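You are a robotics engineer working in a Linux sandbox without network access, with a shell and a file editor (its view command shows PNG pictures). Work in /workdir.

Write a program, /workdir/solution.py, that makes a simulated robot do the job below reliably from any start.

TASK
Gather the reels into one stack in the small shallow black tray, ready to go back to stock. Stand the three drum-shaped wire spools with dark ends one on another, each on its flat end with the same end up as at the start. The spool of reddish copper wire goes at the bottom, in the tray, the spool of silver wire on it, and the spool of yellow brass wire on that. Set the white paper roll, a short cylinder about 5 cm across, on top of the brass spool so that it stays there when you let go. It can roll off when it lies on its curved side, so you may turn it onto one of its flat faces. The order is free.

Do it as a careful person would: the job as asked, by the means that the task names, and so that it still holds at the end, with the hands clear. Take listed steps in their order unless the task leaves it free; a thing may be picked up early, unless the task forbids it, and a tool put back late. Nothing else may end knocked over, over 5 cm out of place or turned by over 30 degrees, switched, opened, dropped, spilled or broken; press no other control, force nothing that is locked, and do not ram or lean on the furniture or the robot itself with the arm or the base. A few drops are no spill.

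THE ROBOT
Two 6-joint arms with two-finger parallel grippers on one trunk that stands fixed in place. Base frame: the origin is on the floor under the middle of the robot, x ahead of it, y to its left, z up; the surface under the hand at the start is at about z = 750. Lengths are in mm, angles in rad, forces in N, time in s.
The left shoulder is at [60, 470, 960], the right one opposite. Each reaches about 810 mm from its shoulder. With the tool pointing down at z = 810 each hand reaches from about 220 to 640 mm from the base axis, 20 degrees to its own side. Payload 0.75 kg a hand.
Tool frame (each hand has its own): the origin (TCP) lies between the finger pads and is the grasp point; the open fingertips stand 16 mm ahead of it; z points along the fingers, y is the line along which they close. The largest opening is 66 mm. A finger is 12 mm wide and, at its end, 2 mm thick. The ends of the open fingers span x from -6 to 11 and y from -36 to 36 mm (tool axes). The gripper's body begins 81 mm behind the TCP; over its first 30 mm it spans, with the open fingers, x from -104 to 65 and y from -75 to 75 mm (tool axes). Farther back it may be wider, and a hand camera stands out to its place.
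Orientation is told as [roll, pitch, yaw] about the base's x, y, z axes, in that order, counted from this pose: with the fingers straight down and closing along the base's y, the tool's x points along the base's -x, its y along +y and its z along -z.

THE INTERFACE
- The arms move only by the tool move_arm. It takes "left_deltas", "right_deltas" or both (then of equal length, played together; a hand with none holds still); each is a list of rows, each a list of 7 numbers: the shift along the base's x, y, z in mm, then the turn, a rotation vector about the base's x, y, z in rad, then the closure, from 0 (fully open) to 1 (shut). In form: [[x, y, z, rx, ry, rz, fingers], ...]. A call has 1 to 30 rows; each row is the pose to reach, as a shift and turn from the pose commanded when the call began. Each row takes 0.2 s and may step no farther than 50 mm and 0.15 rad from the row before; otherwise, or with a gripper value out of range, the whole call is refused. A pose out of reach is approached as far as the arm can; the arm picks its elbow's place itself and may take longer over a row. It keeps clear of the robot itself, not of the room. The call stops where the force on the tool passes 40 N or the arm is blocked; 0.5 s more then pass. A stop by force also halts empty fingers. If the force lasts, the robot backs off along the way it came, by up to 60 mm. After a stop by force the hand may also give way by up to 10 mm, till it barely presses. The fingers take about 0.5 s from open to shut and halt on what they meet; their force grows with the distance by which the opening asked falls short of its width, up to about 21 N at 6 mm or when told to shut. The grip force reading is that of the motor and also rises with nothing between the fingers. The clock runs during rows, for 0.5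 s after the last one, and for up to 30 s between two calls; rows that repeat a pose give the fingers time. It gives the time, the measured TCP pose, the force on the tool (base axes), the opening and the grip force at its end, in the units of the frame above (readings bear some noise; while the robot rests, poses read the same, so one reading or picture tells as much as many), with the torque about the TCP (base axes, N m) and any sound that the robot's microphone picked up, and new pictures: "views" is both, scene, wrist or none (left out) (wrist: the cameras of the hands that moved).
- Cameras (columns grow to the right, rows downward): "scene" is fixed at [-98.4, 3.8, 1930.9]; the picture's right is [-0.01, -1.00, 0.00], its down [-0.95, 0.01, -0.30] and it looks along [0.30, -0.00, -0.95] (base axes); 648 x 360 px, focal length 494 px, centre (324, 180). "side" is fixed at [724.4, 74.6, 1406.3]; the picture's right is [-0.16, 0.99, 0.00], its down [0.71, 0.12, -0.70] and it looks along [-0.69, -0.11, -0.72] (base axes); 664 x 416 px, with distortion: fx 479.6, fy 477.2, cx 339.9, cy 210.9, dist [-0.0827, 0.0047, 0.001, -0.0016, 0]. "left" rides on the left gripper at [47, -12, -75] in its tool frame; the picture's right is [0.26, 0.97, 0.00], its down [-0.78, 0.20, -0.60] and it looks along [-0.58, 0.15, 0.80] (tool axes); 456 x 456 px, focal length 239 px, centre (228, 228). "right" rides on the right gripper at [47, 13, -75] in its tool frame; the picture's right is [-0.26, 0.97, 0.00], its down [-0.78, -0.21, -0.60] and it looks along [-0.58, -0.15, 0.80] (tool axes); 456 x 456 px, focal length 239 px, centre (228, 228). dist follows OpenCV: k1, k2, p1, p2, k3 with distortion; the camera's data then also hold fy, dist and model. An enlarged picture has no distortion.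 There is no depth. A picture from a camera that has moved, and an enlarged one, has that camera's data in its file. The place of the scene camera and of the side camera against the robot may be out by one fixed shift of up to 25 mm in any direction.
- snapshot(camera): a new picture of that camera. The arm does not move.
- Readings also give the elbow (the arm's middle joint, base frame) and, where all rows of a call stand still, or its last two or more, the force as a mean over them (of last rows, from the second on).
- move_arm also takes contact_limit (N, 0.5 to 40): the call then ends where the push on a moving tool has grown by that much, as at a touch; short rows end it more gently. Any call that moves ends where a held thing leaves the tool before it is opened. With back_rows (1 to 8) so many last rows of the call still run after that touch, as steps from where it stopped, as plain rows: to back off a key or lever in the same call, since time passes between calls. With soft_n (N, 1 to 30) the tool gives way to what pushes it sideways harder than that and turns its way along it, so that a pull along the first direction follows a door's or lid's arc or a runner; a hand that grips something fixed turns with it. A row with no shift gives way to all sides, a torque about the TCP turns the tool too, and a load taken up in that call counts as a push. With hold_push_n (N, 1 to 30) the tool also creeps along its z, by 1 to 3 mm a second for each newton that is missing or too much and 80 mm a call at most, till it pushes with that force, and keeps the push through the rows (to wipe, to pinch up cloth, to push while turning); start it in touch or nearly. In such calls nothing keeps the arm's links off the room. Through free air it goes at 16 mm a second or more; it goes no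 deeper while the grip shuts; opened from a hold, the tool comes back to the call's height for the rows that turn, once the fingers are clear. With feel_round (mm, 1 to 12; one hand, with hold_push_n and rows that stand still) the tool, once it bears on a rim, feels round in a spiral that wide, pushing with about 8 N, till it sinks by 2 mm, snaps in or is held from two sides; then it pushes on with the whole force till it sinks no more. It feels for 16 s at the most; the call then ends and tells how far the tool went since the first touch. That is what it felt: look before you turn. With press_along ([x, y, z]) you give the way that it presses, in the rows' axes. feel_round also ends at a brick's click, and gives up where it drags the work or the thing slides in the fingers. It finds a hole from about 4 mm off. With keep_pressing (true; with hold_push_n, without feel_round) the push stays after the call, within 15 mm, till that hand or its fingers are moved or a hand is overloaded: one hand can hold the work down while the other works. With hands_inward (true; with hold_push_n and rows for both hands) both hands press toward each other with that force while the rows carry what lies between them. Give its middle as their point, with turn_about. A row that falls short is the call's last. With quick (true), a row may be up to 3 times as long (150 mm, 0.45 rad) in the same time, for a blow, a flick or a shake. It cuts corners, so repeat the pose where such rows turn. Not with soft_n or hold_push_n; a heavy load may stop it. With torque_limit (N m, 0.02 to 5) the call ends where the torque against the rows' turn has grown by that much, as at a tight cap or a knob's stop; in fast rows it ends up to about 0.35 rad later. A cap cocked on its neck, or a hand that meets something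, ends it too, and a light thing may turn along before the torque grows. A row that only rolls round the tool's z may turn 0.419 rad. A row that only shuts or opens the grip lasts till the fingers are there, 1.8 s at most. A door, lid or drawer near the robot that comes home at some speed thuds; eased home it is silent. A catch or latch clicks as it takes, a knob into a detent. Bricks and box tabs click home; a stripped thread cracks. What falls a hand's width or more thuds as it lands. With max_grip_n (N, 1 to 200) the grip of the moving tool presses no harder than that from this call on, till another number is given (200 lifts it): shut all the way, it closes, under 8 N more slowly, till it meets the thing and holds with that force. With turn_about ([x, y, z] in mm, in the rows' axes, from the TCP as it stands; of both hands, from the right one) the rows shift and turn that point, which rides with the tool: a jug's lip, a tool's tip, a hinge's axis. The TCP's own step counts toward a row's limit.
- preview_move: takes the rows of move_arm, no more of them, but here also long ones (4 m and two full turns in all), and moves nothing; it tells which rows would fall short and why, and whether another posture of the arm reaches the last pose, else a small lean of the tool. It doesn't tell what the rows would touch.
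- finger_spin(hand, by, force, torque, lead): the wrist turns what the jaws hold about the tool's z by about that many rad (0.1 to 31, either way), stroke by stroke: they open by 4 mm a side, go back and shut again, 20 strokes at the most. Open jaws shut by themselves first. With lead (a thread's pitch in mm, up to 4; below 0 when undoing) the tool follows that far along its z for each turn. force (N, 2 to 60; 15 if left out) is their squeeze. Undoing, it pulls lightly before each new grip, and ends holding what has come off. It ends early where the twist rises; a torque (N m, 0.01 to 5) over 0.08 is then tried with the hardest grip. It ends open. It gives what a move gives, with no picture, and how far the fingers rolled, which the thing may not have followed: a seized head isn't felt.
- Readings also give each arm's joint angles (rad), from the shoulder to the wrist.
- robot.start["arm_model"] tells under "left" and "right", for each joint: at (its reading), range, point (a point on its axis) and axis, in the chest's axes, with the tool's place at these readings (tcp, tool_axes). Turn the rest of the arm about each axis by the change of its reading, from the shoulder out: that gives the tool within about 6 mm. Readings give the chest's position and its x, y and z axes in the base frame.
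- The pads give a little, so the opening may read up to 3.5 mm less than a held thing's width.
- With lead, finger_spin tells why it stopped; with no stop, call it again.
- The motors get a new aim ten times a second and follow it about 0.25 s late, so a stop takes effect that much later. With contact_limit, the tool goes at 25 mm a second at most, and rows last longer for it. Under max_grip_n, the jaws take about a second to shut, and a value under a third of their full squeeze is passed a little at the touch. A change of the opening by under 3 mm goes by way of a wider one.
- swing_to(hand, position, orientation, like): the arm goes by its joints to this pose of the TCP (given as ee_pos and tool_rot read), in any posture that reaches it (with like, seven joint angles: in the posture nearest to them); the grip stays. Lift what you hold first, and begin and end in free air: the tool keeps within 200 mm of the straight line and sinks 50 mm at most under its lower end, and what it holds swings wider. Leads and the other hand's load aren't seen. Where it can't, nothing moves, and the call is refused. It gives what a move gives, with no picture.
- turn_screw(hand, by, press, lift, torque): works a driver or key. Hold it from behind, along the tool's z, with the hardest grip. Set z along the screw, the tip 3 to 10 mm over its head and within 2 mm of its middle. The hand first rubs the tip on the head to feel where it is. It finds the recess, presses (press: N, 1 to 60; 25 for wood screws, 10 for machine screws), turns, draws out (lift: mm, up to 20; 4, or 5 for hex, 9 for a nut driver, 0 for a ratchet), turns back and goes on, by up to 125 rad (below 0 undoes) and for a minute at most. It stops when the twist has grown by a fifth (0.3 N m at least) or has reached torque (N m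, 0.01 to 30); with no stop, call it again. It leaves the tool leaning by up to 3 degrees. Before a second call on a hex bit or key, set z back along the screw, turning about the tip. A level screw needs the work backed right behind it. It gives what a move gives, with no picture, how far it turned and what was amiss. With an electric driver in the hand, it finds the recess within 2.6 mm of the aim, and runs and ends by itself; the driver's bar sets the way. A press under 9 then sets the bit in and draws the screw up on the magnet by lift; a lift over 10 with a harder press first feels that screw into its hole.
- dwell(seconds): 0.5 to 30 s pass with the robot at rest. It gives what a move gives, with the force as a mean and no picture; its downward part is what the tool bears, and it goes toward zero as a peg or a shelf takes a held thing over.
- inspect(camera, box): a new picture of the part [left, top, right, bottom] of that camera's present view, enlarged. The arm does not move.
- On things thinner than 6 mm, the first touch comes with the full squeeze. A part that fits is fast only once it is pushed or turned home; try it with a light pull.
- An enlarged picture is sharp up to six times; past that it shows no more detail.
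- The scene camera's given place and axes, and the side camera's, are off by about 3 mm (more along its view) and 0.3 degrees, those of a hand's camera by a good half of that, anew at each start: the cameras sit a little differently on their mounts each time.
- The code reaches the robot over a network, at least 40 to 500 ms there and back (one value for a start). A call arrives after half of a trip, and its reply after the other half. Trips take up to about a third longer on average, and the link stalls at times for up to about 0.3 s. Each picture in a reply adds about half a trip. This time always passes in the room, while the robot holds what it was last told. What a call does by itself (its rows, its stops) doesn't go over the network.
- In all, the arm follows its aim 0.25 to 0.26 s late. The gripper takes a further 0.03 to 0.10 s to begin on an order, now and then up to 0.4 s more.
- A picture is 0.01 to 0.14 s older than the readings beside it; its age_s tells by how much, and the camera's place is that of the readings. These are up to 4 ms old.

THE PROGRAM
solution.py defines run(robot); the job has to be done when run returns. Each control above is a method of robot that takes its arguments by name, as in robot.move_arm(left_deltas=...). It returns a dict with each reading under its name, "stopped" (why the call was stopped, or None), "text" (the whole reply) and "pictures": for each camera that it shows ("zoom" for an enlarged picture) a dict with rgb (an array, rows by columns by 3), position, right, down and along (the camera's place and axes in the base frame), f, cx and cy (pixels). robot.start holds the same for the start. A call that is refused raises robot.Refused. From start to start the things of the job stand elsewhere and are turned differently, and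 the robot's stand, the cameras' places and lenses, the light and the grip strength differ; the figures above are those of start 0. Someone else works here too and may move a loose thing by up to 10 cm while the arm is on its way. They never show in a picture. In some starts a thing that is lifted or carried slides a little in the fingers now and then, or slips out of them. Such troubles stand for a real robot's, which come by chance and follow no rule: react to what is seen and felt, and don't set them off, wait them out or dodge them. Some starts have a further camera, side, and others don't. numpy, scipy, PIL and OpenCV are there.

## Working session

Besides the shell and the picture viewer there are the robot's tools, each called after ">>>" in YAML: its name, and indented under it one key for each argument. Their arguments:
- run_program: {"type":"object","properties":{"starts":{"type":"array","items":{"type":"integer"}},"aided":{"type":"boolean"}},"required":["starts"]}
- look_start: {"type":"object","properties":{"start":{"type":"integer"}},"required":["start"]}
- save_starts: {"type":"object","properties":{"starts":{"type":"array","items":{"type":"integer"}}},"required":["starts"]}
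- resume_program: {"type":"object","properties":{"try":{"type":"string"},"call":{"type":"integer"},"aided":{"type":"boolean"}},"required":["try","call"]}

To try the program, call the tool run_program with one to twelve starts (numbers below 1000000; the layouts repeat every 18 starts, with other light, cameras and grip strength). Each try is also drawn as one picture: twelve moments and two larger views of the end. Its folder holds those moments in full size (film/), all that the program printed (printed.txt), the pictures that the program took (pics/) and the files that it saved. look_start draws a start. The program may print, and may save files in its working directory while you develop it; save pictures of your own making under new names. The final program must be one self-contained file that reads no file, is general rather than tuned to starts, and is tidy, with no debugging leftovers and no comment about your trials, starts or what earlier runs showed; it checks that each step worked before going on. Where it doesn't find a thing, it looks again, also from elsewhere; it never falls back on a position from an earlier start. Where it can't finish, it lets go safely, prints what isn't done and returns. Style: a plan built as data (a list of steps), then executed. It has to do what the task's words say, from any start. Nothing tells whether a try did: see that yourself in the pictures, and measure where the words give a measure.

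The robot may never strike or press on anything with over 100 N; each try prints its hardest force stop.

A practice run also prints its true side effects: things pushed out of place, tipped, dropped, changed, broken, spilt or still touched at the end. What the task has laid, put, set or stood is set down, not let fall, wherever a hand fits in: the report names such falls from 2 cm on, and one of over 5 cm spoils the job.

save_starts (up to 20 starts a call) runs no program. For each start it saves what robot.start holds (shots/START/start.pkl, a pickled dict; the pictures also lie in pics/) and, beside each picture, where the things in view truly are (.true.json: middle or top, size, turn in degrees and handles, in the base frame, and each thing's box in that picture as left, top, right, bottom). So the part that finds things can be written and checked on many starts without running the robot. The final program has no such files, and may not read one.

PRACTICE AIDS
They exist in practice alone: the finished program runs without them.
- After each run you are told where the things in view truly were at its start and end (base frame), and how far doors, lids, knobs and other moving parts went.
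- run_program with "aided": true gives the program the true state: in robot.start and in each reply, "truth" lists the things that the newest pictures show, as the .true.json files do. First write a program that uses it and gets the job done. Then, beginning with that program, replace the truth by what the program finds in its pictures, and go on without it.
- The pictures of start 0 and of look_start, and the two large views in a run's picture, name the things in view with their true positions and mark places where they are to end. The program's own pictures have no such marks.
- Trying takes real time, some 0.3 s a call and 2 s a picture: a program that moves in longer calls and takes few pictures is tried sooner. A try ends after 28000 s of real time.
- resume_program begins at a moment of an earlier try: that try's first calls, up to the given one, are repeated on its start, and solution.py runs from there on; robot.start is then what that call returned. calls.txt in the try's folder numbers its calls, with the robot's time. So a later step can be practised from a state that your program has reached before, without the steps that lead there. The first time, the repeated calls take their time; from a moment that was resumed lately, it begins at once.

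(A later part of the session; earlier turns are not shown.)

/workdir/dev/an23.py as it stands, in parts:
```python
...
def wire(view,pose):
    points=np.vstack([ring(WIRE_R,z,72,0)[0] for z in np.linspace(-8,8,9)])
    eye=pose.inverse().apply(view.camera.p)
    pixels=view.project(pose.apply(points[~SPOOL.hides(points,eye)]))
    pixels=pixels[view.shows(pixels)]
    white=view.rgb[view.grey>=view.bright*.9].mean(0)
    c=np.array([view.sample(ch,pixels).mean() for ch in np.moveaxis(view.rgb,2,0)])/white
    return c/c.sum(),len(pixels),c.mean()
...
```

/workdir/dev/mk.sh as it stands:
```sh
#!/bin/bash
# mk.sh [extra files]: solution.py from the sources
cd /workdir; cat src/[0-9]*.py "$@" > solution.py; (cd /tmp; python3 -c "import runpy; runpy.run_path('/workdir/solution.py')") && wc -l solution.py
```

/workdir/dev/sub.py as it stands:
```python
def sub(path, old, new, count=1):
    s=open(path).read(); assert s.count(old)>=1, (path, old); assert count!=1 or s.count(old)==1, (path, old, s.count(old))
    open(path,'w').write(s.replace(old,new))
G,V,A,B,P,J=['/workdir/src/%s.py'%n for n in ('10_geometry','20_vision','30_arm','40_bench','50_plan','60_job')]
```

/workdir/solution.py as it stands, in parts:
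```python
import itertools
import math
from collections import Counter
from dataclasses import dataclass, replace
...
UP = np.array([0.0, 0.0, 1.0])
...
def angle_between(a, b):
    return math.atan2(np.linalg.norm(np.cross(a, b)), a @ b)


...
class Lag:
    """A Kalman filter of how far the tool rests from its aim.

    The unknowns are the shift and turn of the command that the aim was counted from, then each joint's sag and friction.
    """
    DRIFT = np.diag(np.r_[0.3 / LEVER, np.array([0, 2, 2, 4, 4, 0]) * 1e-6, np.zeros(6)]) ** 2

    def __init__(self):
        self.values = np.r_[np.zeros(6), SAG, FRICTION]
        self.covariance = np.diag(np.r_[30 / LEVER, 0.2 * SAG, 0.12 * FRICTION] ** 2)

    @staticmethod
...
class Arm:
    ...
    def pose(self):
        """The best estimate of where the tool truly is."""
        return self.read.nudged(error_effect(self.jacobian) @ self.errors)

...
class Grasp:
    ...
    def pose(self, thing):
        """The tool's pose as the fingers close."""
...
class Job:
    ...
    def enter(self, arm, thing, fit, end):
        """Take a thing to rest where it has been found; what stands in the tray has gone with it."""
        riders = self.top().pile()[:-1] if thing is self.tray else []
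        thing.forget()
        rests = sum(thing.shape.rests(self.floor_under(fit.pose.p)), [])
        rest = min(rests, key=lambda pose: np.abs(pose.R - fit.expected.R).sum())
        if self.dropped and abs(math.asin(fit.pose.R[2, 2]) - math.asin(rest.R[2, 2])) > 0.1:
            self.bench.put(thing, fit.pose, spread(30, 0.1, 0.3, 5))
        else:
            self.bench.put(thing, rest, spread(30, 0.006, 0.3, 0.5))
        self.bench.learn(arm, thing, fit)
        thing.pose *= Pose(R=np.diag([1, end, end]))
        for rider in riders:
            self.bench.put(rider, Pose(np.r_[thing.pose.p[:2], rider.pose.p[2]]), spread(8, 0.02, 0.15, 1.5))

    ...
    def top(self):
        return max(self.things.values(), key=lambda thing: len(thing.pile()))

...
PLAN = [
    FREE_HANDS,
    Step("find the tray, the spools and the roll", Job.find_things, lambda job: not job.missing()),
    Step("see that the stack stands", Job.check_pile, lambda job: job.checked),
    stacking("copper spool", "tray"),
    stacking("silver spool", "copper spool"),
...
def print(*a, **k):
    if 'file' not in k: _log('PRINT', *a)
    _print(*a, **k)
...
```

View /workdir/view/a.png

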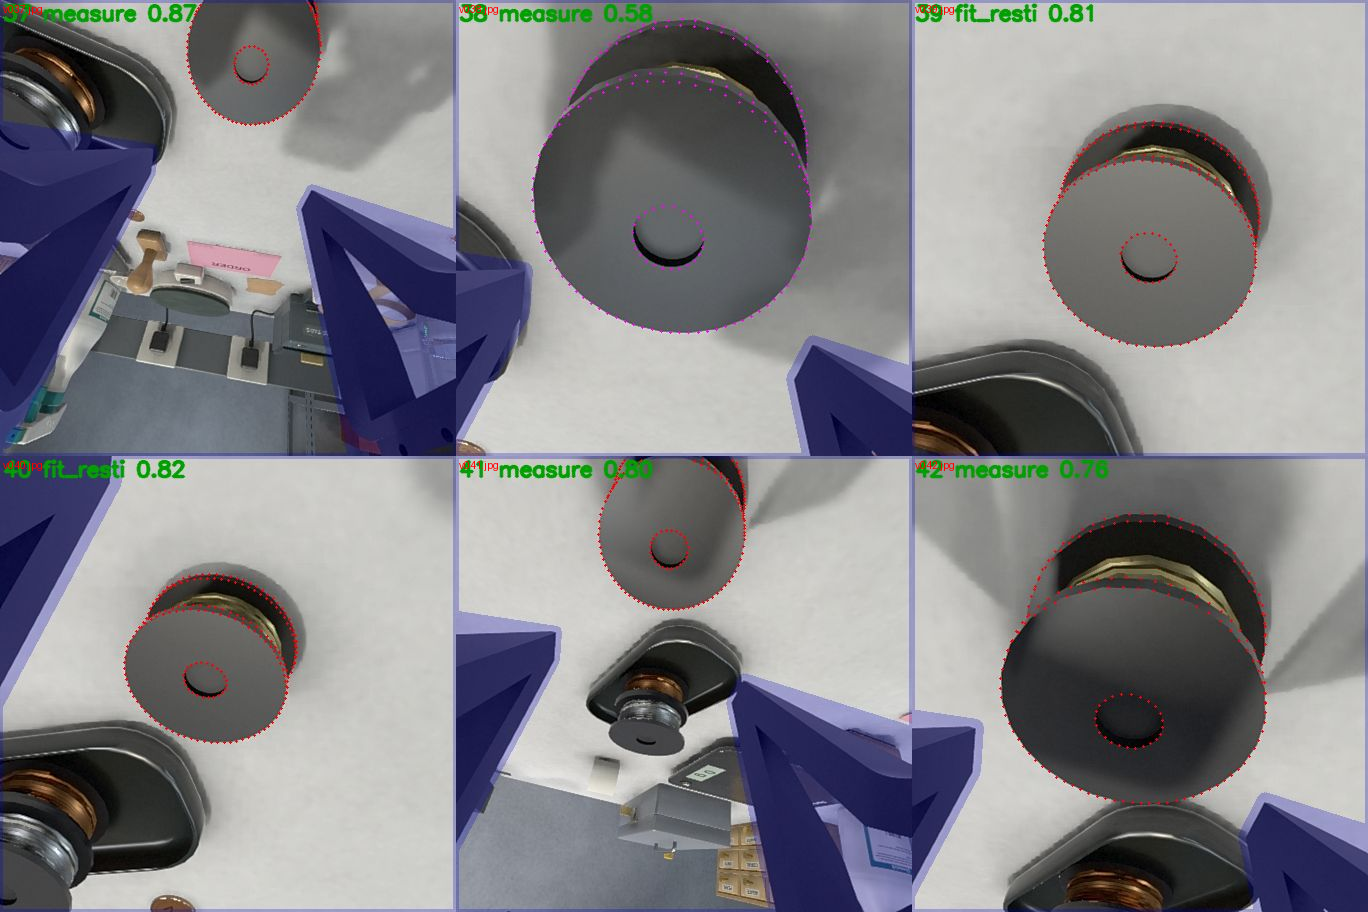

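```bash
cd /workdir && cp -r src src_v5 && cat > /tmp/ed.py <<'EOF'
exec(open('/workdir/dev/sub.py').read())
sub(G, "import itertools\nimport math\n", '''"""Stack the copper, silver and brass spools in the black tray and stand the paper roll on top.

Things are found by fitting their outlines to the edges in the pictures, and the spools are told apart by the colour
of their wire. Each fit from a hand's camera also corrects the estimate of where that arm truly is, so a hand is
steered onto what its own camera sees. The job is the list PLAN at the end; each step has a test of whether it is done.
"""
import itertools
import math
''')
sub(J, "abs(math.asin(fit.pose.R[2, 2]) - math.asin(rest.R[2, 2])) > 0.1", "abs(angle_between(fit.pose.R[:, 2], UP) - angle_between(rest.R[:, 2], UP)) > 0.1")
EOF
python3 /tmp/ed.py; dev/mk.sh; awk 'length>120{print FILENAME": "FNR": "length}' solution.py; python3 -m pyflakes solution.py 2>&1 | head; python3 - <<'EOF'
import ast,re,collections
s=open('/workdir/solution.py').read(); t=ast.parse(s)
words=collections.Counter(re.findall(r'[A-Za-z_]\w*', s))
defs=set()
for n in ast.walk(t):
    if isinstance(n,(ast.FunctionDef,ast.ClassDef)): defs.add(n.name)
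    elif isinstance(n,ast.Name) and isinstance(n.ctx,ast.Store): defs.add(n.id)
    elif isinstance(n,ast.Attribute) and isinstance(n.ctx,ast.Store): defs.add(n.attr)
    elif isinstance(n,ast.arg): defs.add(n.arg)
    elif isinstance(n,ast.alias): defs.add(n.asname or n.name)
print([d for d in defs if words[d]<2])
# unused args and locals per function
for f in ast.walk(t):
    if isinstance(f,ast.FunctionDef):
        loads={n.id for n in ast.walk(f) if isinstance(n,ast.Name) and isinstance(n.ctx,ast.Load)}
        st={n.id for n in ast.walk(f) if isinstance(n,ast.Name) and isinstance(n.ctx,ast.Store)}|{a.arg for a in f.args.args}
        u=st-loads-{'_','self'}
        if u: print(f.name,u)
EOF
grep -n "#" solution.py | grep -iE "start|run|trial|tried|debug|truth"
```

```text
1640 solution.py
solution.py: 603: 121
python3.13: No module named pyflakes
['__lt__', '__mul__', 'run']
leans {'point'}
all_edges {'eye'}
842:        self.tried = []     # the tool poses at which things were to be taken
```

```bash
cd /workdir && sed -n 603p solution.py; cat > /tmp/ed.py <<'EOF'
exec(open('/workdir/dev/sub.py').read())
sub(A, "The unknowns are the shift and turn of the command that the aim was counted from, then each joint's sag and friction.", "Its unknowns are the shift and turn of the command that aims are counted from, and each joint's sag and friction.")
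EOF
python3 /tmp/ed.py; dev/mk.sh; awk 'length>120{print FILENAME": "FNR": "length}' solution.py; tail -5 solution.py
```

```text
    The unknowns are the shift and turn of the command that the aim was counted from, then each joint's sag and friction.
1640 solution.py
    job = Job(robot)
    execute(robot, job, PLAN)
    execute(robot, job, WIND_UP)
    undone = [step.what for step in left_to_do(job, PLAN)]
    print(f"Not done: {'; '.join(undone)}." if undone else "The stack stands in the tray.")
```

>>> run_program:
  starts: [100,101,102,103,104,105,106,107,108,109,110,111]
  aided: false

```text
start 100: the program ran to its end; ended at 220 s after 120 calls; force stops 0; side effects: none; picture: runs/019_start100/film.png
truly, at the start (base frame, mm): copper wire spool middle [324.0, 27.0, 763.0], turned -179.0 degrees; black tray top [448.0, -20.0, 754.0], turned -73.0 degrees; silver wire spool middle [352.0, -226.0, 763.0], turned -157.0 degrees; brass wire spool middle [408.0, 133.0, 763.0], turned 171.0 degrees; tag roll middle [463.0, -216.0, 775.0], turned 96.0 degrees; black tray middle [448.0, -20.0, 758.0], turned -73.0 degrees; coin middle [522.0, 38.0, 751.0], turned -90.0 degrees; bench scale tare button middle [549.0, -145.0, 769.0], slid to -0.0 (shut 0.0, open 2.0); malachite wrapped pendant middle [520.0, 265.0, 754.0], turned -90.0 degrees; coin middle [548.0, 15.0, 751.0], turned -20.0 degrees; cash box key middle [541.0, -359.0, 796.0], turned to 0.0 degrees (shut 0.0, open 90.0); coin middle [576.0, 42.0, 751.0], turned 50.0 degrees; box lid middle [595.0, 315.0, 797.0], turned -90.0 degrees; rubber stamp middle [635.0, 55.0, 789.0], turned 0.0 degrees; lid of the cash box middle [612.0, -355.0, 828.0], turned to -0.0 degrees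 (shut 0.0, open 100.0); gift box middle [595.0, 315.0, 773.0], turned -90.0 degrees
truly, at the end (base frame, mm): copper wire spool middle [449.0, -19.0, 767.0], turned 168.0 degrees; black tray top [448.0, -20.0, 754.0], turned -73.0 degrees; silver wire spool middle [451.0, -18.0, 793.0], turned -96.0 degrees; brass wire spool middle [452.0, -20.0, 819.0], turned 130.0 degrees; tag roll middle [453.0, -20.0, 852.0], turned 16.0 degrees; cash box key middle [541.0, -359.0, 796.0], turned to 0.0 degrees (shut 0.0, open 90.0); rose quartz wrapped pendant middle [520.0, 380.0, 754.0], turned -90.0 degrees; garnet wrapped pendant middle [526.0, 409.0, 754.0], turned -90.0 degrees; lid of the cash box middle [612.0, -355.0, 828.0], turned to -0.0 degrees (shut 0.0, open 100.0); turquoise wrapped pendant middle [522.0, 527.0, 754.0], turned -90.0 degrees; malachite wrapped pendant middle [520.0, 265.0, 754.0], turned -90.0 degrees; water jug middle [610.0, 465.0, 822.0], turned 110.0 degrees; box lid middle [595.0, 315.0, 797.0], turned -90.0 degrees; gift box middle [595.0, 315.0, 773.0], turned -90.0 degrees; cash box middle [608.0, -355.0, 777.0], turned -90.0 degrees; jewellery brush middle [540.0, 610.0, 767.0], turned -90.0 degrees
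truly, parts that move: bench scale tare button slides from 0 (shut) to 2 (open) mm: -0 at the start, -0 to -0 on the way, -0 at the end; cash box key turns from 0 (shut) to 90 (open) degrees: 0 at the start, 0 to 0 on the way, 0 at the end; lid of the cash box turns from 0 (shut) to 100 (open) degrees: -0 at the start, -0 to -0 on the way, -0 at the end; turntable switch turns from -12 (shut) to 12 (open) degrees: -12 at the start, -12 to -12 on the way, -12 at the end
The stack stands in the tray.

start 101: the program ran to its end; ended at 313 s after 159 calls; force stops 0; side effects: none; picture: runs/019_start101/film.png
truly, at the start (base frame, mm): copper wire spool middle [287.0, 97.0, 763.0], turned 16.0 degrees; black tray top [456.0, 26.0, 754.0], turned -79.0 degrees; silver wire spool middle [386.0, -111.0, 763.0], turned -152.0 degrees; brass wire spool middle [411.0, 225.0, 763.0], turned 90.0 degrees; tag roll middle [465.0, -302.0, 775.0], turned -154.0 degrees; black tray middle [456.0, 26.0, 758.0], turned -79.0 degrees; malachite wrapped pendant middle [520.0, 265.0, 754.0], turned -90.0 degrees; coin middle [522.0, 38.0, 751.0], turned -90.0 degrees; bench scale tare button middle [549.0, -145.0, 769.0], slid to -0.0 (shut 0.0, open 2.0); coin middle [548.0, 15.0, 751.0], turned -20.0 degrees; coin middle [576.0, 42.0, 751.0], turned 50.0 degrees; box lid middle [595.0, 315.0, 797.0], turned -90.0 degrees; rose quartz wrapped pendant middle [520.0, 380.0, 754.0], turned -90.0 degrees; rubber stamp middle [635.0, 55.0, 789.0], turned 0.0 degrees; gift box middle [595.0, 315.0, 773.0], turned -90.0 degrees
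truly, at the end (base frame, mm): copper wire spool middle [457.0, 24.0, 767.0], turned 27.0 degrees; black tray top [456.0, 26.0, 754.0], turned -79.0 degrees; silver wire spool middle [457.0, 23.0, 793.0], turned -144.0 degrees; brass wire spool middle [458.0, 24.0, 819.0], turned 110.0 degrees; tag roll middle [457.0, 24.0, 852.0], turned 159.0 degrees; cash box key middle [541.0, -359.0, 796.0], turned to 0.0 degrees (shut 0.0, open 90.0); rose quartz wrapped pendant middle [520.0, 380.0, 754.0], turned -90.0 degrees; garnet wrapped pendant middle [526.0, 409.0, 754.0], turned -90.0 degrees; lid of the cash box middle [612.0, -355.0, 828.0], turned to -0.0 degrees (shut 0.0, open 100.0); turquoise wrapped pendant middle [522.0, 527.0, 754.0], turned -90.0 degrees; malachite wrapped pendant middle [520.0, 265.0, 754.0], turned -90.0 degrees; water jug middle [610.0, 465.0, 822.0], turned 110.0 degrees; box lid middle [595.0, 315.0, 797.0], turned -90.0 degrees; cash box middle [608.0, -355.0, 777.0], turned -90.0 degrees; gift box middle [595.0, 315.0, 773.0], turned -90.0 degrees; jewellery brush middle [540.0, 610.0, 767.0], turned -90.0 degrees
truly, parts that move: bench scale tare button slides from 0 (shut) to 2 (open) mm: -0 at the start, -0 to -0 on the way, -0 at the end; cash box key turns from 0 (shut) to 90 (open) degrees: 0 at the start, 0 to 0 on the way, 0 at the end; lid of the cash box turns from 0 (shut) to 100 (open) degrees: -0 at the start, -0 to -0 on the way, -0 at the end; turntable switch turns from -12 (shut) to 12 (open) degrees: -12 at the start, -12 to -12 on the way, -12 at the end
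While trying to stand the silver spool on the copper spool: the silver spool is not where it was.
While trying to stand the brass spool on the silver spool: the brass spool sits badly in the fingers.
The stack stands in the tray.

start 102: the program ran to its end; ended at 229 s after 121 calls; force stops 0; side effects: none; picture: runs/019_start102/film.png
truly, at the start (base frame, mm): copper wire spool middle [343.0, 11.0, 763.0], turned -105.0 degrees; black tray top [437.0, -63.0, 754.0], turned -90.0 degrees; silver wire spool middle [298.0, -119.0, 763.0], turned 11.0 degrees; brass wire spool middle [379.0, 205.0, 763.0], turned -142.0 degrees; tag roll middle [419.0, -206.0, 775.0], turned -71.0 degrees; black tray middle [437.0, -63.0, 758.0], turned -90.0 degrees; malachite wrapped pendant middle [520.0, 215.0, 754.0], turned -90.0 degrees; bench scale tare button middle [549.0, -195.0, 769.0], slid to -0.0 (shut 0.0, open 2.0); box lid middle [595.0, 265.0, 797.0], turned -90.0 degrees; coin middle [522.0, -12.0, 751.0], turned -90.0 degrees; rose quartz wrapped pendant middle [520.0, 330.0, 754.0], turned -90.0 degrees; coin middle [548.0, -35.0, 751.0], turned -20.0 degrees; gift box middle [595.0, 265.0, 773.0], turned -90.0 degrees; garnet wrapped pendant middle [526.0, 359.0, 754.0], turned -90.0 degrees; cash box key middle [541.0, -409.0, 796.0], turned to 0.0 degrees (shut 0.0, open 90.0); coin middle [576.0, -8.0, 751.0], turned 50.0 degrees
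truly, at the end (base frame, mm): copper wire spool middle [438.0, -63.0, 767.0], turned -134.0 degrees; black tray top [437.0, -63.0, 754.0], turned -90.0 degrees; silver wire spool middle [439.0, -62.0, 793.0], turned -15.0 degrees; brass wire spool middle [439.0, -64.0, 819.0], turned 170.0 degrees; tag roll middle [439.0, -64.0, 852.0], turned -32.0 degrees; cash box key middle [541.0, -409.0, 796.0], turned to 0.0 degrees (shut 0.0, open 90.0); garnet wrapped pendant middle [526.0, 359.0, 754.0], turned -90.0 degrees; rose quartz wrapped pendant middle [520.0, 330.0, 754.0], turned -90.0 degrees; turquoise wrapped pendant middle [522.0, 478.0, 754.0], turned -90.0 degrees; lid of the cash box middle [612.0, -405.0, 828.0], turned to -0.0 degrees (shut 0.0, open 100.0); water jug middle [610.0, 415.0, 822.0], turned 110.0 degrees; jewellery brush middle [540.0, 560.0, 767.0], turned -90.0 degrees; malachite wrapped pendant middle [520.0, 215.0, 754.0], turned -90.0 degrees; cash box middle [608.0, -405.0, 777.0], turned -90.0 degrees; box lid middle [595.0, 265.0, 797.0], turned -90.0 degrees; bench scale tare button middle [549.0, -195.0, 769.0], slid to -0.0 (shut 0.0, open 2.0)
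truly, parts that move: bench scale tare button slides from 0 (shut) to 2 (open) mm: -0 at the start, -0 to -0 on the way, -0 at the end; cash box key turns from 0 (shut) to 90 (open) degrees: 0 at the start, 0 to 0 on the way, 0 at the end; lid of the cash box turns from 0 (shut) to 100 (open) degrees: -0 at the start, -0 to -0 on the way, -0 at the end; turntable switch turns from -12 (shut) to 12 (open) degrees: -12 at the start, -12 to -12 on the way, -12 at the end
The stack stands in the tray.

start 103: the program ran to its end; ended at 219 s after 123 calls; force stops 0; side effects: none; picture: runs/019_start103/film.png
truly, at the start (base frame, mm): copper wire spool middle [322.0, 147.0, 763.0], turned 127.0 degrees; black tray top [412.0, -22.0, 754.0], turned -87.0 degrees; silver wire spool middle [297.0, -74.0, 763.0], turned -49.0 degrees; brass wire spool middle [386.0, 254.0, 763.0], turned -124.0 degrees; tag roll middle [320.0, -266.0, 775.0], turned 10.0 degrees; black tray middle [412.0, -22.0, 758.0], turned -87.0 degrees; bench scale tare button middle [549.0, -145.0, 769.0], slid to -0.0 (shut 0.0, open 2.0); coin middle [522.0, 38.0, 751.0], turned -90.0 degrees; coin middle [548.0, 15.0, 751.0], turned -20.0 degrees; malachite wrapped pendant middle [520.0, 265.0, 754.0], turned -90.0 degrees; coin middle [576.0, 42.0, 751.0], turned 50.0 degrees; box lid middle [595.0, 315.0, 797.0], turned -90.0 degrees; rose quartz wrapped pendant middle [520.0, 380.0, 754.0], turned -90.0 degrees; bench scale middle [635.0, -90.0, 759.0], turned -90.0 degrees; gift box middle [595.0, 315.0, 773.0], turned -90.0 degrees; rubber stamp middle [635.0, 55.0, 789.0], turned 0.0 degrees
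truly, at the end (base frame, mm): copper wire spool middle [414.0, -24.0, 767.0], turned 107.0 degrees; black tray top [412.0, -22.0, 754.0], turned -87.0 degrees; silver wire spool middle [416.0, -23.0, 793.0], turned -40.0 degrees; brass wire spool middle [417.0, -25.0, 819.0], turned -161.0 degrees; tag roll middle [418.0, -25.0, 852.0], turned 3.0 degrees; cash box key middle [541.0, -359.0, 796.0], turned to 0.0 degrees (shut 0.0, open 90.0); rose quartz wrapped pendant middle [520.0, 380.0, 754.0], turned -90.0 degrees; garnet wrapped pendant middle [526.0, 409.0, 754.0], turned -90.0 degrees; lid of the cash box middle [612.0, -355.0, 828.0], turned to -0.0 degrees (shut 0.0, open 100.0); turquoise wrapped pendant middle [522.0, 527.0, 754.0], turned -90.0 degrees; malachite wrapped pendant middle [520.0, 265.0, 754.0], turned -90.0 degrees; water jug middle [610.0, 465.0, 822.0], turned 110.0 degrees; box lid middle [595.0, 315.0, 797.0], turned -90.0 degrees; gift box middle [595.0, 315.0, 773.0], turned -90.0 degrees; cash box middle [608.0, -355.0, 777.0], turned -90.0 degrees; jewellery brush middle [540.0, 610.0, 767.0], turned -90.0 degrees
truly, parts that move: bench scale tare button slides from 0 (shut) to 2 (open) mm: -0 at the start, -0 to -0 on the way, -0 at the end; cash box key turns from 0 (shut) to 90 (open) degrees: 0 at the start, 0 to 0 on the way, 0 at the end; lid of the cash box turns from 0 (shut) to 100 (open) degrees: -0 at the start, -0 to -0 on the way, -0 at the end; turntable switch turns from -12 (shut) to 12 (open) degrees: -12 at the start, -12 to -12 on the way, -12 at the end
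The stack stands in the tray.

start 104: the program ran to its end; ended at 421 s after 209 calls; force stops 0; side effects: none; picture: runs/019_start104/film.png
truly, at the start (base frame, mm): copper wire spool middle [309.0, 76.0, 763.0], turned -84.0 degrees; black tray top [381.0, -53.0, 754.0], turned -109.0 degrees; silver wire spool middle [228.0, -120.0, 763.0], turned 11.0 degrees; brass wire spool middle [362.0, 211.0, 763.0], turned -131.0 degrees; tag roll middle [296.0, -310.0, 775.0], turned -96.0 degrees; coin middle [472.0, 38.0, 751.0], turned -90.0 degrees; malachite wrapped pendant middle [470.0, 265.0, 754.0], turned -90.0 degrees; coin middle [498.0, 15.0, 751.0], turned -20.0 degrees; coin middle [526.0, 42.0, 751.0], turned 50.0 degrees; box lid middle [545.0, 315.0, 797.0], turned -90.0 degrees; rubber stamp middle [585.0, 55.0, 789.0], turned 0.0 degrees; black tray middle [381.0, -53.0, 758.0], turned -109.0 degrees; gift box middle [545.0, 315.0, 773.0], turned -90.0 degrees; order card middle [605.0, 165.0, 751.0], turned -90.0 degrees; bench scale tare button middle [499.0, -145.0, 769.0], slid to -0.0 (shut 0.0, open 2.0); rose quartz wrapped pendant middle [470.0, 380.0, 754.0], turned -90.0 degrees
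truly, at the end (base frame, mm): copper wire spool middle [382.0, -54.0, 767.0], turned -101.0 degrees; black tray top [381.0, -53.0, 754.0], turned -109.0 degrees; silver wire spool middle [382.0, -54.0, 793.0], turned -156.0 degrees; brass wire spool middle [382.0, -55.0, 819.0], turned -166.0 degrees; tag roll middle [384.0, -54.0, 852.0], turned -78.0 degrees; cash box key middle [491.0, -359.0, 796.0], turned to 0.0 degrees (shut 0.0, open 90.0); rose quartz wrapped pendant middle [470.0, 380.0, 754.0], turned -90.0 degrees; garnet wrapped pendant middle [476.0, 409.0, 754.0], turned -90.0 degrees; lid of the cash box middle [562.0, -355.0, 828.0], turned to -0.0 degrees (shut 0.0, open 100.0); water jug middle [560.0, 465.0, 822.0], turned 110.0 degrees; malachite wrapped pendant middle [470.0, 265.0, 754.0], turned -90.0 degrees; turquoise wrapped pendant middle [472.0, 527.0, 754.0], turned -90.0 degrees; box lid middle [545.0, 315.0, 797.0], turned -90.0 degrees; gift box middle [545.0, 315.0, 773.0], turned -90.0 degrees; cash box middle [558.0, -355.0, 777.0], turned -90.0 degrees; bench scale tare button middle [499.0, -145.0, 769.0], slid to -0.0 (shut 0.0, open 2.0)
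truly, parts that move: bench scale tare button slides from 0 (shut) to 2 (open) mm: -0 at the start, -0 to -0 on the way, -0 at the end; cash box key turns from 0 (shut) to 90 (open) degrees: 0 at the start, 0 to 0 on the way, 0 at the end; lid of the cash box turns from 0 (shut) to 100 (open) degrees: -0 at the start, -0 to -0 on the way, -0 at the end; turntable switch turns from -12 (shut) to 12 (open) degrees: -12 at the start, -12 to -12 on the way, -12 at the end
While trying to stand the silver spool on the copper spool: the silver spool is not where it was.
While trying to stand the roll on the brass spool: the roll is not where it was.
While trying to stand the roll on the brass spool: the roll is not where it was.
While trying to stand the roll on the brass spool: the roll is not where it was.
The stack stands in the tray.

start 105: the program ran to its end; ended at 289 s after 159 calls; force stops 0; side effects: none; picture: runs/019_start105/film.png
truly, at the start (base frame, mm): copper wire spool middle [301.0, 120.0, 763.0], turned 39.0 degrees; black tray top [453.0, 19.0, 754.0], turned 96.0 degrees; silver wire spool middle [337.0, -92.0, 763.0], turned 129.0 degrees; brass wire spool middle [372.0, 265.0, 763.0], turned -81.0 degrees; tag roll middle [431.0, -296.0, 775.0], turned 101.0 degrees; black tray middle [453.0, 19.0, 758.0], turned 96.0 degrees; malachite wrapped pendant middle [520.0, 265.0, 754.0], turned -90.0 degrees; box lid middle [595.0, 315.0, 797.0], turned -90.0 degrees; coin middle [522.0, 38.0, 751.0], turned -90.0 degrees; bench scale tare button middle [549.0, -145.0, 769.0], slid to -0.0 (shut 0.0, open 2.0); rose quartz wrapped pendant middle [520.0, 380.0, 754.0], turned -90.0 degrees; coin middle [548.0, 15.0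, 751.0], turned -20.0 degrees; gift box middle [595.0, 315.0, 773.0], turned -90.0 degrees; garnet wrapped pendant middle [526.0, 409.0, 754.0], turned -90.0 degrees; coin middle [576.0, 42.0, 751.0], turned 50.0 degrees; water jug middle [610.0, 465.0, 822.0], turned 110.0 degrees
truly, at the end (base frame, mm): copper wire spool middle [455.0, 20.0, 767.0], turned 29.0 degrees; black tray top [453.0, 19.0, 754.0], turned 96.0 degrees; silver wire spool middle [457.0, 21.0, 793.0], turned 161.0 degrees; brass wire spool middle [457.0, 20.0, 819.0], turned 178.0 degrees; tag roll middle [459.0, 21.0, 852.0], turned -9.0 degrees; cash box key middle [541.0, -359.0, 796.0], turned to 0.0 degrees (shut 0.0, open 90.0); rose quartz wrapped pendant middle [520.0, 380.0, 754.0], turned -90.0 degrees; garnet wrapped pendant middle [526.0, 409.0, 754.0], turned -90.0 degrees; turquoise wrapped pendant middle [522.0, 527.0, 754.0], turned -90.0 degrees; lid of the cash box middle [612.0, -355.0, 828.0], turned to -0.0 degrees (shut 0.0, open 100.0); malachite wrapped pendant middle [520.0, 265.0, 754.0], turned -90.0 degrees; water jug middle [610.0, 465.0, 822.0], turned 110.0 degrees; box lid middle [595.0, 315.0, 797.0], turned -90.0 degrees; gift box middle [595.0, 315.0, 773.0], turned -90.0 degrees; cash box middle [608.0, -355.0, 777.0], turned -90.0 degrees; jewellery brush middle [540.0, 610.0, 767.0], turned -90.0 degrees
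truly, parts that move: bench scale tare button slides from 0 (shut) to 2 (open) mm: -0 at the start, -0 to -0 on the way, -0 at the end; cash box key turns from 0 (shut) to 90 (open) degrees: 0 at the start, 0 to 0 on the way, 0 at the end; lid of the cash box turns from 0 (shut) to 100 (open) degrees: -0 at the start, -0 to -0 on the way, -0 at the end; turntable switch turns from -12 (shut) to 12 (open) degrees: -12 at the start, -12 to -12 on the way, -12 at the end
While trying to stand the brass spool on the silver spool: the brass spool sits badly in the fingers.
The stack stands in the tray.

start 106: the program ran to its end; ended at 224 s after 127 calls; force stops 0; side effects: none; picture: runs/019_start106/film.png
truly, at the start (base frame, mm): copper wire spool middle [247.0, 21.0, 763.0], turned 173.0 degrees; black tray top [376.0, -23.0, 754.0], turned 108.0 degrees; silver wire spool middle [249.0, -136.0, 763.0], turned 74.0 degrees; brass wire spool middle [288.0, 140.0, 763.0], turned 172.0 degrees; tag roll middle [367.0, -255.0, 775.0], turned 74.0 degrees; black tray middle [376.0, -23.0, 758.0], turned 108.0 degrees; bench scale tare button middle [499.0, -145.0, 769.0], slid to -0.0 (shut 0.0, open 2.0); malachite wrapped pendant middle [470.0, 265.0, 754.0], turned -90.0 degrees; coin middle [472.0, 38.0, 751.0], turned -90.0 degrees; coin middle [498.0, 15.0, 751.0], turned -20.0 degrees; box lid middle [545.0, 315.0, 797.0], turned -90.0 degrees; coin middle [526.0, 42.0, 751.0], turned 50.0 degrees; rubber stamp middle [585.0, 55.0, 789.0], turned 0.0 degrees; lid of the cash box middle [562.0, -355.0, 828.0], turned to -0.0 degrees (shut 0.0, open 100.0); gift box middle [545.0, 315.0, 773.0], turned -90.0 degrees; rose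 quartz wrapped pendant middle [470.0, 380.0, 754.0], turned -90.0 degrees
truly, at the end (base frame, mm): copper wire spool middle [378.0, -21.0, 767.0], turned 72.0 degrees; black tray top [376.0, -23.0, 754.0], turned 108.0 degrees; silver wire spool middle [378.0, -19.0, 793.0], turned -53.0 degrees; brass wire spool middle [379.0, -20.0, 819.0], turned 134.0 degrees; tag roll middle [380.0, -20.0, 852.0], turned -168.0 degrees; cash box key middle [491.0, -359.0, 796.0], turned to 0.0 degrees (shut 0.0, open 90.0); rose quartz wrapped pendant middle [470.0, 380.0, 754.0], turned -90.0 degrees; garnet wrapped pendant middle [476.0, 409.0, 754.0], turned -90.0 degrees; lid of the cash box middle [562.0, -355.0, 828.0], turned to -0.0 degrees (shut 0.0, open 100.0); water jug middle [560.0, 465.0, 822.0], turned 110.0 degrees; malachite wrapped pendant middle [470.0, 265.0, 754.0], turned -90.0 degrees; turquoise wrapped pendant middle [472.0, 527.0, 754.0], turned -90.0 degrees; box lid middle [545.0, 315.0, 797.0], turned -90.0 degrees; gift box middle [545.0, 315.0, 773.0], turned -90.0 degrees; cash box middle [558.0, -355.0, 777.0], turned -90.0 degrees; jewellery brush middle [490.0, 610.0, 767.0], turned -90.0 degrees
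truly, parts that move: bench scale tare button slides from 0 (shut) to 2 (open) mm: -0 at the start, -0 to -0 on the way, -0 at the end; lid of the cash box turns from 0 (shut) to 100 (open) degrees: -0 at the start, -0 to -0 on the way, -0 at the end; cash box key turns from 0 (shut) to 90 (open) degrees: 0 at the start, 0 to 0 on the way, 0 at the end; turntable switch turns from -12 (shut) to 12 (open) degrees: -12 at the start, -12 to -12 on the way, -12 at the end
The stack stands in the tray.

start 107: the program ran to its end; ended at 266 s after 136 calls; force stops 0; side effects: none; picture: runs/019_start107/film.png
truly, at the start (base frame, mm): copper wire spool middle [244.0, 110.0, 763.0], turned -88.0 degrees; black tray top [398.0, 31.0, 754.0], turned 74.0 degrees; silver wire spool middle [233.0, -60.0, 763.0], turned 29.0 degrees; brass wire spool middle [273.0, 197.0, 763.0], turned 52.0 degrees; tag roll middle [239.0, -277.0, 775.0], turned 14.0 degrees; bench scale tare button middle [499.0, -145.0, 769.0], slid to -0.0 (shut 0.0, open 2.0); black tray middle [398.0, 31.0, 758.0], turned 74.0 degrees; coin middle [472.0, 38.0, 751.0], turned -90.0 degrees; coin middle [498.0, 15.0, 751.0], turned -20.0 degrees; bench scale middle [585.0, -90.0, 759.0], turned -90.0 degrees; coin middle [526.0, 42.0, 751.0], turned 50.0 degrees; cash box key middle [491.0, -359.0, 796.0], turned to 0.0 degrees (shut 0.0, open 90.0); malachite wrapped pendant middle [470.0, 265.0, 754.0], turned -90.0 degrees; rubber stamp middle [585.0, 55.0, 789.0], turned 0.0 degrees; lid of the cash box middle [562.0, -355.0, 828.0], turned to -0.0 degrees (shut 0.0, open 100.0); box lid middle [545.0, 315.0, 797.0], turned -90.0 degrees
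truly, at the end (base frame, mm): copper wire spool middle [399.0, 31.0, 767.0], turned 60.0 degrees; black tray top [398.0, 31.0, 754.0], turned 74.0 degrees; silver wire spool middle [399.0, 30.0, 793.0], turned 16.0 degrees; brass wire spool middle [399.0, 30.0, 819.0], turned 33.0 degrees; tag roll middle [399.0, 31.0, 852.0], turned -44.0 degrees; cash box key middle [491.0, -359.0, 796.0], turned to 0.0 degrees (shut 0.0, open 90.0); rose quartz wrapped pendant middle [470.0, 380.0, 754.0], turned -90.0 degrees; garnet wrapped pendant middle [476.0, 409.0, 754.0], turned -90.0 degrees; lid of the cash box middle [562.0, -355.0, 828.0], turned to -0.0 degrees (shut 0.0, open 100.0); water jug middle [560.0, 465.0, 822.0], turned 110.0 degrees; malachite wrapped pendant middle [470.0, 265.0, 754.0], turned -90.0 degrees; box lid middle [545.0, 315.0, 797.0], turned -90.0 degrees; gift box middle [545.0, 315.0, 773.0], turned -90.0 degrees; cash box middle [558.0, -355.0, 777.0], turned -90.0 degrees; jewellery brush middle [490.0, 610.0, 767.0], turned -90.0 degrees; bench scale tare button middle [499.0, -145.0, 769.0], slid to -0.0 (shut 0.0, open 2.0)
truly, parts that move: bench scale tare button slides from 0 (shut) to 2 (open) mm: -0 at the start, -0 to -0 on the way, -0 at the end; cash box key turns from 0 (shut) to 90 (open) degrees: 0 at the start, 0 to 0 on the way, 0 at the end; lid of the cash box turns from 0 (shut) to 100 (open) degrees: -0 at the start, -0 to -0 on the way, -0 at the end; turntable switch turns from -12 (shut) to 12 (open) degrees: -12 at the start, -12 to -12 on the way, -12 at the end
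While trying to stand the silver spool on the copper spool: the silver spool is not where it was.
The stack stands in the tray.

start 108: the program ran to its end; ended at 257 s after 142 calls; force stops 0; side effects: none; picture: runs/019_start108/film.png
truly, at the start (base frame, mm): copper wire spool middle [294.0, 57.0, 763.0], turned 128.0 degrees; black tray top [396.0, -20.0, 754.0], turned -89.0 degrees; silver wire spool middle [242.0, -50.0, 763.0], turned -133.0 degrees; brass wire spool middle [357.0, 169.0, 763.0], turned 148.0 degrees; tag roll middle [336.0, -179.0, 775.0], turned -161.0 degrees; black tray middle [396.0, -20.0, 758.0], turned -89.0 degrees; bench scale tare button middle [499.0, -145.0, 769.0], slid to -0.0 (shut 0.0, open 2.0); coin middle [472.0, 38.0, 751.0], turned -90.0 degrees; coin middle [498.0, 15.0, 751.0], turned -20.0 degrees; malachite wrapped pendant middle [470.0, 265.0, 754.0], turned -90.0 degrees; bench scale middle [585.0, -90.0, 759.0], turned -90.0 degrees; coin middle [526.0, 42.0, 751.0], turned 50.0 degrees; box lid middle [545.0, 315.0, 797.0], turned -90.0 degrees; cash box key middle [491.0, -359.0, 796.0], turned to 0.0 degrees (shut 0.0, open 90.0); rubber stamp middle [585.0, 55.0, 789.0], turned 0.0 degrees; gift box middle [545.0, 315.0, 773.0], turned -90.0 degrees
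truly, at the end (base frame, mm): copper wire spool middle [396.0, -18.0, 767.0], turned 27.0 degrees; black tray top [396.0, -20.0, 754.0], turned -89.0 degrees; silver wire spool middle [397.0, -18.0, 793.0], turned 76.0 degrees; brass wire spool middle [398.0, -17.0, 819.0], turned 106.0 degrees; tag roll middle [398.0, -17.0, 852.0], turned 157.0 degrees; cash box key middle [491.0, -359.0, 796.0], turned to 0.0 degrees (shut 0.0, open 90.0); rose quartz wrapped pendant middle [470.0, 380.0, 754.0], turned -90.0 degrees; garnet wrapped pendant middle [476.0, 409.0, 754.0], turned -90.0 degrees; lid of the cash box middle [562.0, -355.0, 828.0], turned to -0.0 degrees (shut 0.0, open 100.0); water jug middle [560.0, 465.0, 822.0], turned 110.0 degrees; turquoise wrapped pendant middle [472.0, 527.0, 754.0], turned -90.0 degrees; malachite wrapped pendant middle [470.0, 265.0, 754.0], turned -90.0 degrees; box lid middle [545.0, 315.0, 797.0], turned -90.0 degrees; gift box middle [545.0, 315.0, 773.0], turned -90.0 degrees; cash box middle [558.0, -355.0, 777.0], turned -90.0 degrees; jewellery brush middle [490.0, 610.0, 767.0], turned -90.0 degrees
truly, parts that move: bench scale tare button slides from 0 (shut) to 2 (open) mm: -0 at the start, -0 to -0 on the way, -0 at the end; cash box key turns from 0 (shut) to 90 (open) degrees: 0 at the start, 0 to 0 on the way, 0 at the end; lid of the cash box turns from 0 (shut) to 100 (open) degrees: -0 at the start, -0 to -0 on the way, -0 at the end; turntable switch turns from -12 (shut) to 12 (open) degrees: -12 at the start, -12 to -12 on the way, -12 at the end
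While trying to stand the copper spool on the tray: the copper spool is not where it was.
The stack stands in the tray.

start 109: the program ran to its end; ended at 236 s after 120 calls; force stops 0; side effects: none; picture: runs/019_start109/film.png
truly, at the start (base frame, mm): copper wire spool middle [220.0, -8.0, 763.0], turned 102.0 degrees; black tray top [393.0, -23.0, 754.0], turned -93.0 degrees; silver wire spool middle [279.0, -104.0, 763.0], turned 35.0 degrees; brass wire spool middle [317.0, 156.0, 763.0], turned -117.0 degrees; tag roll middle [306.0, -332.0, 775.0], turned 130.0 degrees; black tray middle [393.0, -23.0, 758.0], turned -93.0 degrees; coin middle [472.0, -12.0, 751.0], turned -90.0 degrees; malachite wrapped pendant middle [470.0, 215.0, 754.0], turned -90.0 degrees; bench scale tare button middle [499.0, -195.0, 769.0], slid to -0.0 (shut 0.0, open 2.0); coin middle [498.0, -35.0, 751.0], turned -20.0 degrees; coin middle [526.0, -8.0, 751.0], turned 50.0 degrees; box lid middle [545.0, 265.0, 797.0], turned -90.0 degrees; rubber stamp middle [585.0, 5.0, 789.0], turned 0.0 degrees; gift box middle [545.0, 265.0, 773.0], turned -90.0 degrees; order card middle [605.0, 115.0, 751.0], turned -90.0 degrees; cash box key middle [491.0, -409.0, 796.0], turned to 0.0 degrees (shut 0.0, open 90.0)
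truly, at the end (base frame, mm): copper wire spool middle [395.0, -23.0, 767.0], turned -71.0 degrees; black tray top [393.0, -23.0, 754.0], turned -93.0 degrees; silver wire spool middle [396.0, -21.0, 793.0], turned 12.0 degrees; brass wire spool middle [397.0, -21.0, 819.0], turned -138.0 degrees; tag roll middle [397.0, -21.0, 852.0], turned -101.0 degrees; cash box key middle [491.0, -409.0, 796.0], turned to 0.0 degrees (shut 0.0, open 90.0); garnet wrapped pendant middle [476.0, 359.0, 754.0], turned -90.0 degrees; rose quartz wrapped pendant middle [470.0, 330.0, 754.0], turned -90.0 degrees; turquoise wrapped pendant middle [472.0, 477.0, 754.0], turned -90.0 degrees; lid of the cash box middle [562.0, -405.0, 828.0], turned to -0.0 degrees (shut 0.0, open 100.0); water jug middle [560.0, 415.0, 822.0], turned 110.0 degrees; jewellery brush middle [490.0, 560.0, 767.0], turned -90.0 degrees; box lid middle [545.0, 265.0, 797.0], turned -90.0 degrees; cash box middle [558.0, -405.0, 777.0], turned -90.0 degrees; malachite wrapped pendant middle [470.0, 215.0, 754.0], turned -90.0 degrees; gift box middle [545.0, 265.0, 773.0], turned -90.0 degrees
truly, parts that move: bench scale tare button slides from 0 (shut) to 2 (open) mm: -0 at the start, -0 to -0 on the way, -0 at the end; cash box key turns from 0 (shut) to 90 (open) degrees: 0 at the start, 0 to 0 on the way, 0 at the end; lid of the cash box turns from 0 (shut) to 100 (open) degrees: -0 at the start, -0 to -0 on the way, -0 at the end; turntable switch turns from -12 (shut) to 12 (open) degrees: -12 at the start, -12 to -12 on the way, -12 at the end
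The stack stands in the tray.

start 110: the program ran to its end; ended at 238 s after 126 calls; force stops 0; side effects: none; picture: runs/019_start110/film.png
truly, at the start (base frame, mm): copper wire spool middle [252.0, 67.0, 763.0], turned -48.0 degrees; black tray top [385.0, 30.0, 754.0], turned 86.0 degrees; silver wire spool middle [273.0, -104.0, 763.0], turned 119.0 degrees; brass wire spool middle [335.0, 239.0, 763.0], turned -56.0 degrees; tag roll middle [376.0, -126.0, 775.0], turned 91.0 degrees; black tray middle [385.0, 30.0, 758.0], turned 86.0 degrees; malachite wrapped pendant middle [470.0, 265.0, 754.0], turned -90.0 degrees; box lid middle [545.0, 315.0, 797.0], turned -90.0 degrees; coin middle [472.0, 38.0, 751.0], turned -90.0 degrees; rose quartz wrapped pendant middle [470.0, 380.0, 754.0], turned -90.0 degrees; coin middle [498.0, 15.0, 751.0], turned -20.0 degrees; bench scale tare button middle [499.0, -145.0, 769.0], slid to -0.0 (shut 0.0, open 2.0); gift box middle [545.0, 315.0, 773.0], turned -90.0 degrees; garnet wrapped pendant middle [476.0, 409.0, 754.0], turned -90.0 degrees; coin middle [526.0, 42.0, 751.0], turned 50.0 degrees; water jug middle [560.0, 465.0, 822.0], turned 110.0 degrees
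truly, at the end (base frame, mm): copper wire spool middle [386.0, 30.0, 767.0], turned 118.0 degrees; black tray top [385.0, 30.0, 754.0], turned 86.0 degrees; silver wire spool middle [387.0, 30.0, 793.0], turned -173.0 degrees; brass wire spool middle [388.0, 29.0, 819.0], turned -103.0 degrees; tag roll middle [387.0, 31.0, 852.0], turned -156.0 degrees; cash box key middle [491.0, -359.0, 796.0], turned to 0.0 degrees (shut 0.0, open 90.0); rose quartz wrapped pendant middle [470.0, 380.0, 754.0], turned -90.0 degrees; garnet wrapped pendant middle [476.0, 409.0, 754.0], turned -90.0 degrees; lid of the cash box middle [562.0, -355.0, 828.0], turned to -0.0 degrees (shut 0.0, open 100.0); water jug middle [560.0, 465.0, 822.0], turned 110.0 degrees; turquoise wrapped pendant middle [472.0, 527.0, 754.0], turned -90.0 degrees; malachite wrapped pendant middle [470.0, 265.0, 754.0], turned -90.0 degrees; box lid middle [545.0, 315.0, 797.0], turned -90.0 degrees; gift box middle [545.0, 315.0, 773.0], turned -90.0 degrees; cash box middle [558.0, -355.0, 777.0], turned -90.0 degrees; jewellery brush middle [490.0, 610.0, 767.0], turned -90.0 degrees
truly, parts that move: bench scale tare button slides from 0 (shut) to 2 (open) mm: -0 at the start, -0 to -0 on the way, -0 at the end; cash box key turns from 0 (shut) to 90 (open) degrees: 0 at the start, 0 to 0 on the way, 0 at the end; lid of the cash box turns from 0 (shut) to 100 (open) degrees: -0 at the start, -0 to -0 on the way, -0 at the end; turntable switch turns from -12 (shut) to 12 (open) degrees: -12 at the start, -12 to -12 on the way, -12 at the end
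The stack stands in the tray.

start 111: the program ran to its end; ended at 238 s after 129 calls; force stops 0; side effects: none; picture: runs/019_start111/film.png
truly, at the start (base frame, mm): copper wire spool middle [245.0, 130.0, 763.0], turned 153.0 degrees; black tray top [388.0, -59.0, 754.0], turned 102.0 degrees; silver wire spool middle [218.0, -99.0, 763.0], turned 102.0 degrees; brass wire spool middle [371.0, 215.0, 763.0], turned -155.0 degrees; tag roll middle [287.0, -323.0, 775.0], turned 22.0 degrees; bench scale tare button middle [499.0, -145.0, 769.0], slid to -0.0 (shut 0.0, open 2.0); black tray middle [388.0, -59.0, 758.0], turned 102.0 degrees; cash box key middle [491.0, -359.0, 796.0], turned to 0.0 degrees (shut 0.0, open 90.0); lid of the cash box middle [562.0, -355.0, 828.0], turned to -0.0 degrees (shut 0.0, open 100.0); malachite wrapped pendant middle [470.0, 265.0, 754.0], turned -90.0 degrees; bench scale middle [585.0, -90.0, 759.0], turned -90.0 degrees; box lid middle [545.0, 315.0, 797.0], turned -90.0 degrees; coin middle [498.0, 15.0, 751.0], turned -20.0 degrees; coin middle [472.0, 38.0, 751.0], turned -90.0 degrees; cash box middle [558.0, -355.0, 777.0], turned -90.0 degrees; gift box middle [545.0, 315.0, 773.0], turned -90.0 degrees
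truly, at the end (base frame, mm): copper wire spool middle [389.0, -58.0, 767.0], turned 45.0 degrees; black tray top [388.0, -59.0, 754.0], turned 102.0 degrees; silver wire spool middle [391.0, -58.0, 793.0], turned 102.0 degrees; brass wire spool middle [392.0, -59.0, 819.0], turned 152.0 degrees; tag roll middle [392.0, -58.0, 852.0], turned -33.0 degrees; cash box key middle [491.0, -359.0, 796.0], turned to 0.0 degrees (shut 0.0, open 90.0); rose quartz wrapped pendant middle [470.0, 380.0, 754.0], turned -90.0 degrees; garnet wrapped pendant middle [476.0, 409.0, 754.0], turned -90.0 degrees; lid of the cash box middle [562.0, -355.0, 828.0], turned to -0.0 degrees (shut 0.0, open 100.0); water jug middle [560.0, 465.0, 822.0], turned 110.0 degrees; turquoise wrapped pendant middle [472.0, 527.0, 754.0], turned -90.0 degrees; malachite wrapped pendant middle [470.0, 265.0, 754.0], turned -90.0 degrees; box lid middle [545.0, 315.0, 797.0], turned -90.0 degrees; gift box middle [545.0, 315.0, 773.0], turned -90.0 degrees; cash box middle [558.0, -355.0, 777.0], turned -90.0 degrees; jewellery brush middle [490.0, 610.0, 767.0], turned -90.0 degrees
truly, parts that move: bench scale tare button slides from 0 (shut) to 2 (open) mm: -0 at the start, -0 to -0 on the way, -0 at the end; cash box key turns from 0 (shut) to 90 (open) degrees: 0 at the start, 0 to 0 on the way, 0 at the end; lid of the cash box turns from 0 (shut) to 100 (open) degrees: -0 at the start, -0 to -0 on the way, -0 at the end; turntable switch turns from -12 (shut) to 12 (open) degrees: -12 at the start, -12 to -12 on the way, -12 at the end
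The stack stands in the tray.
```

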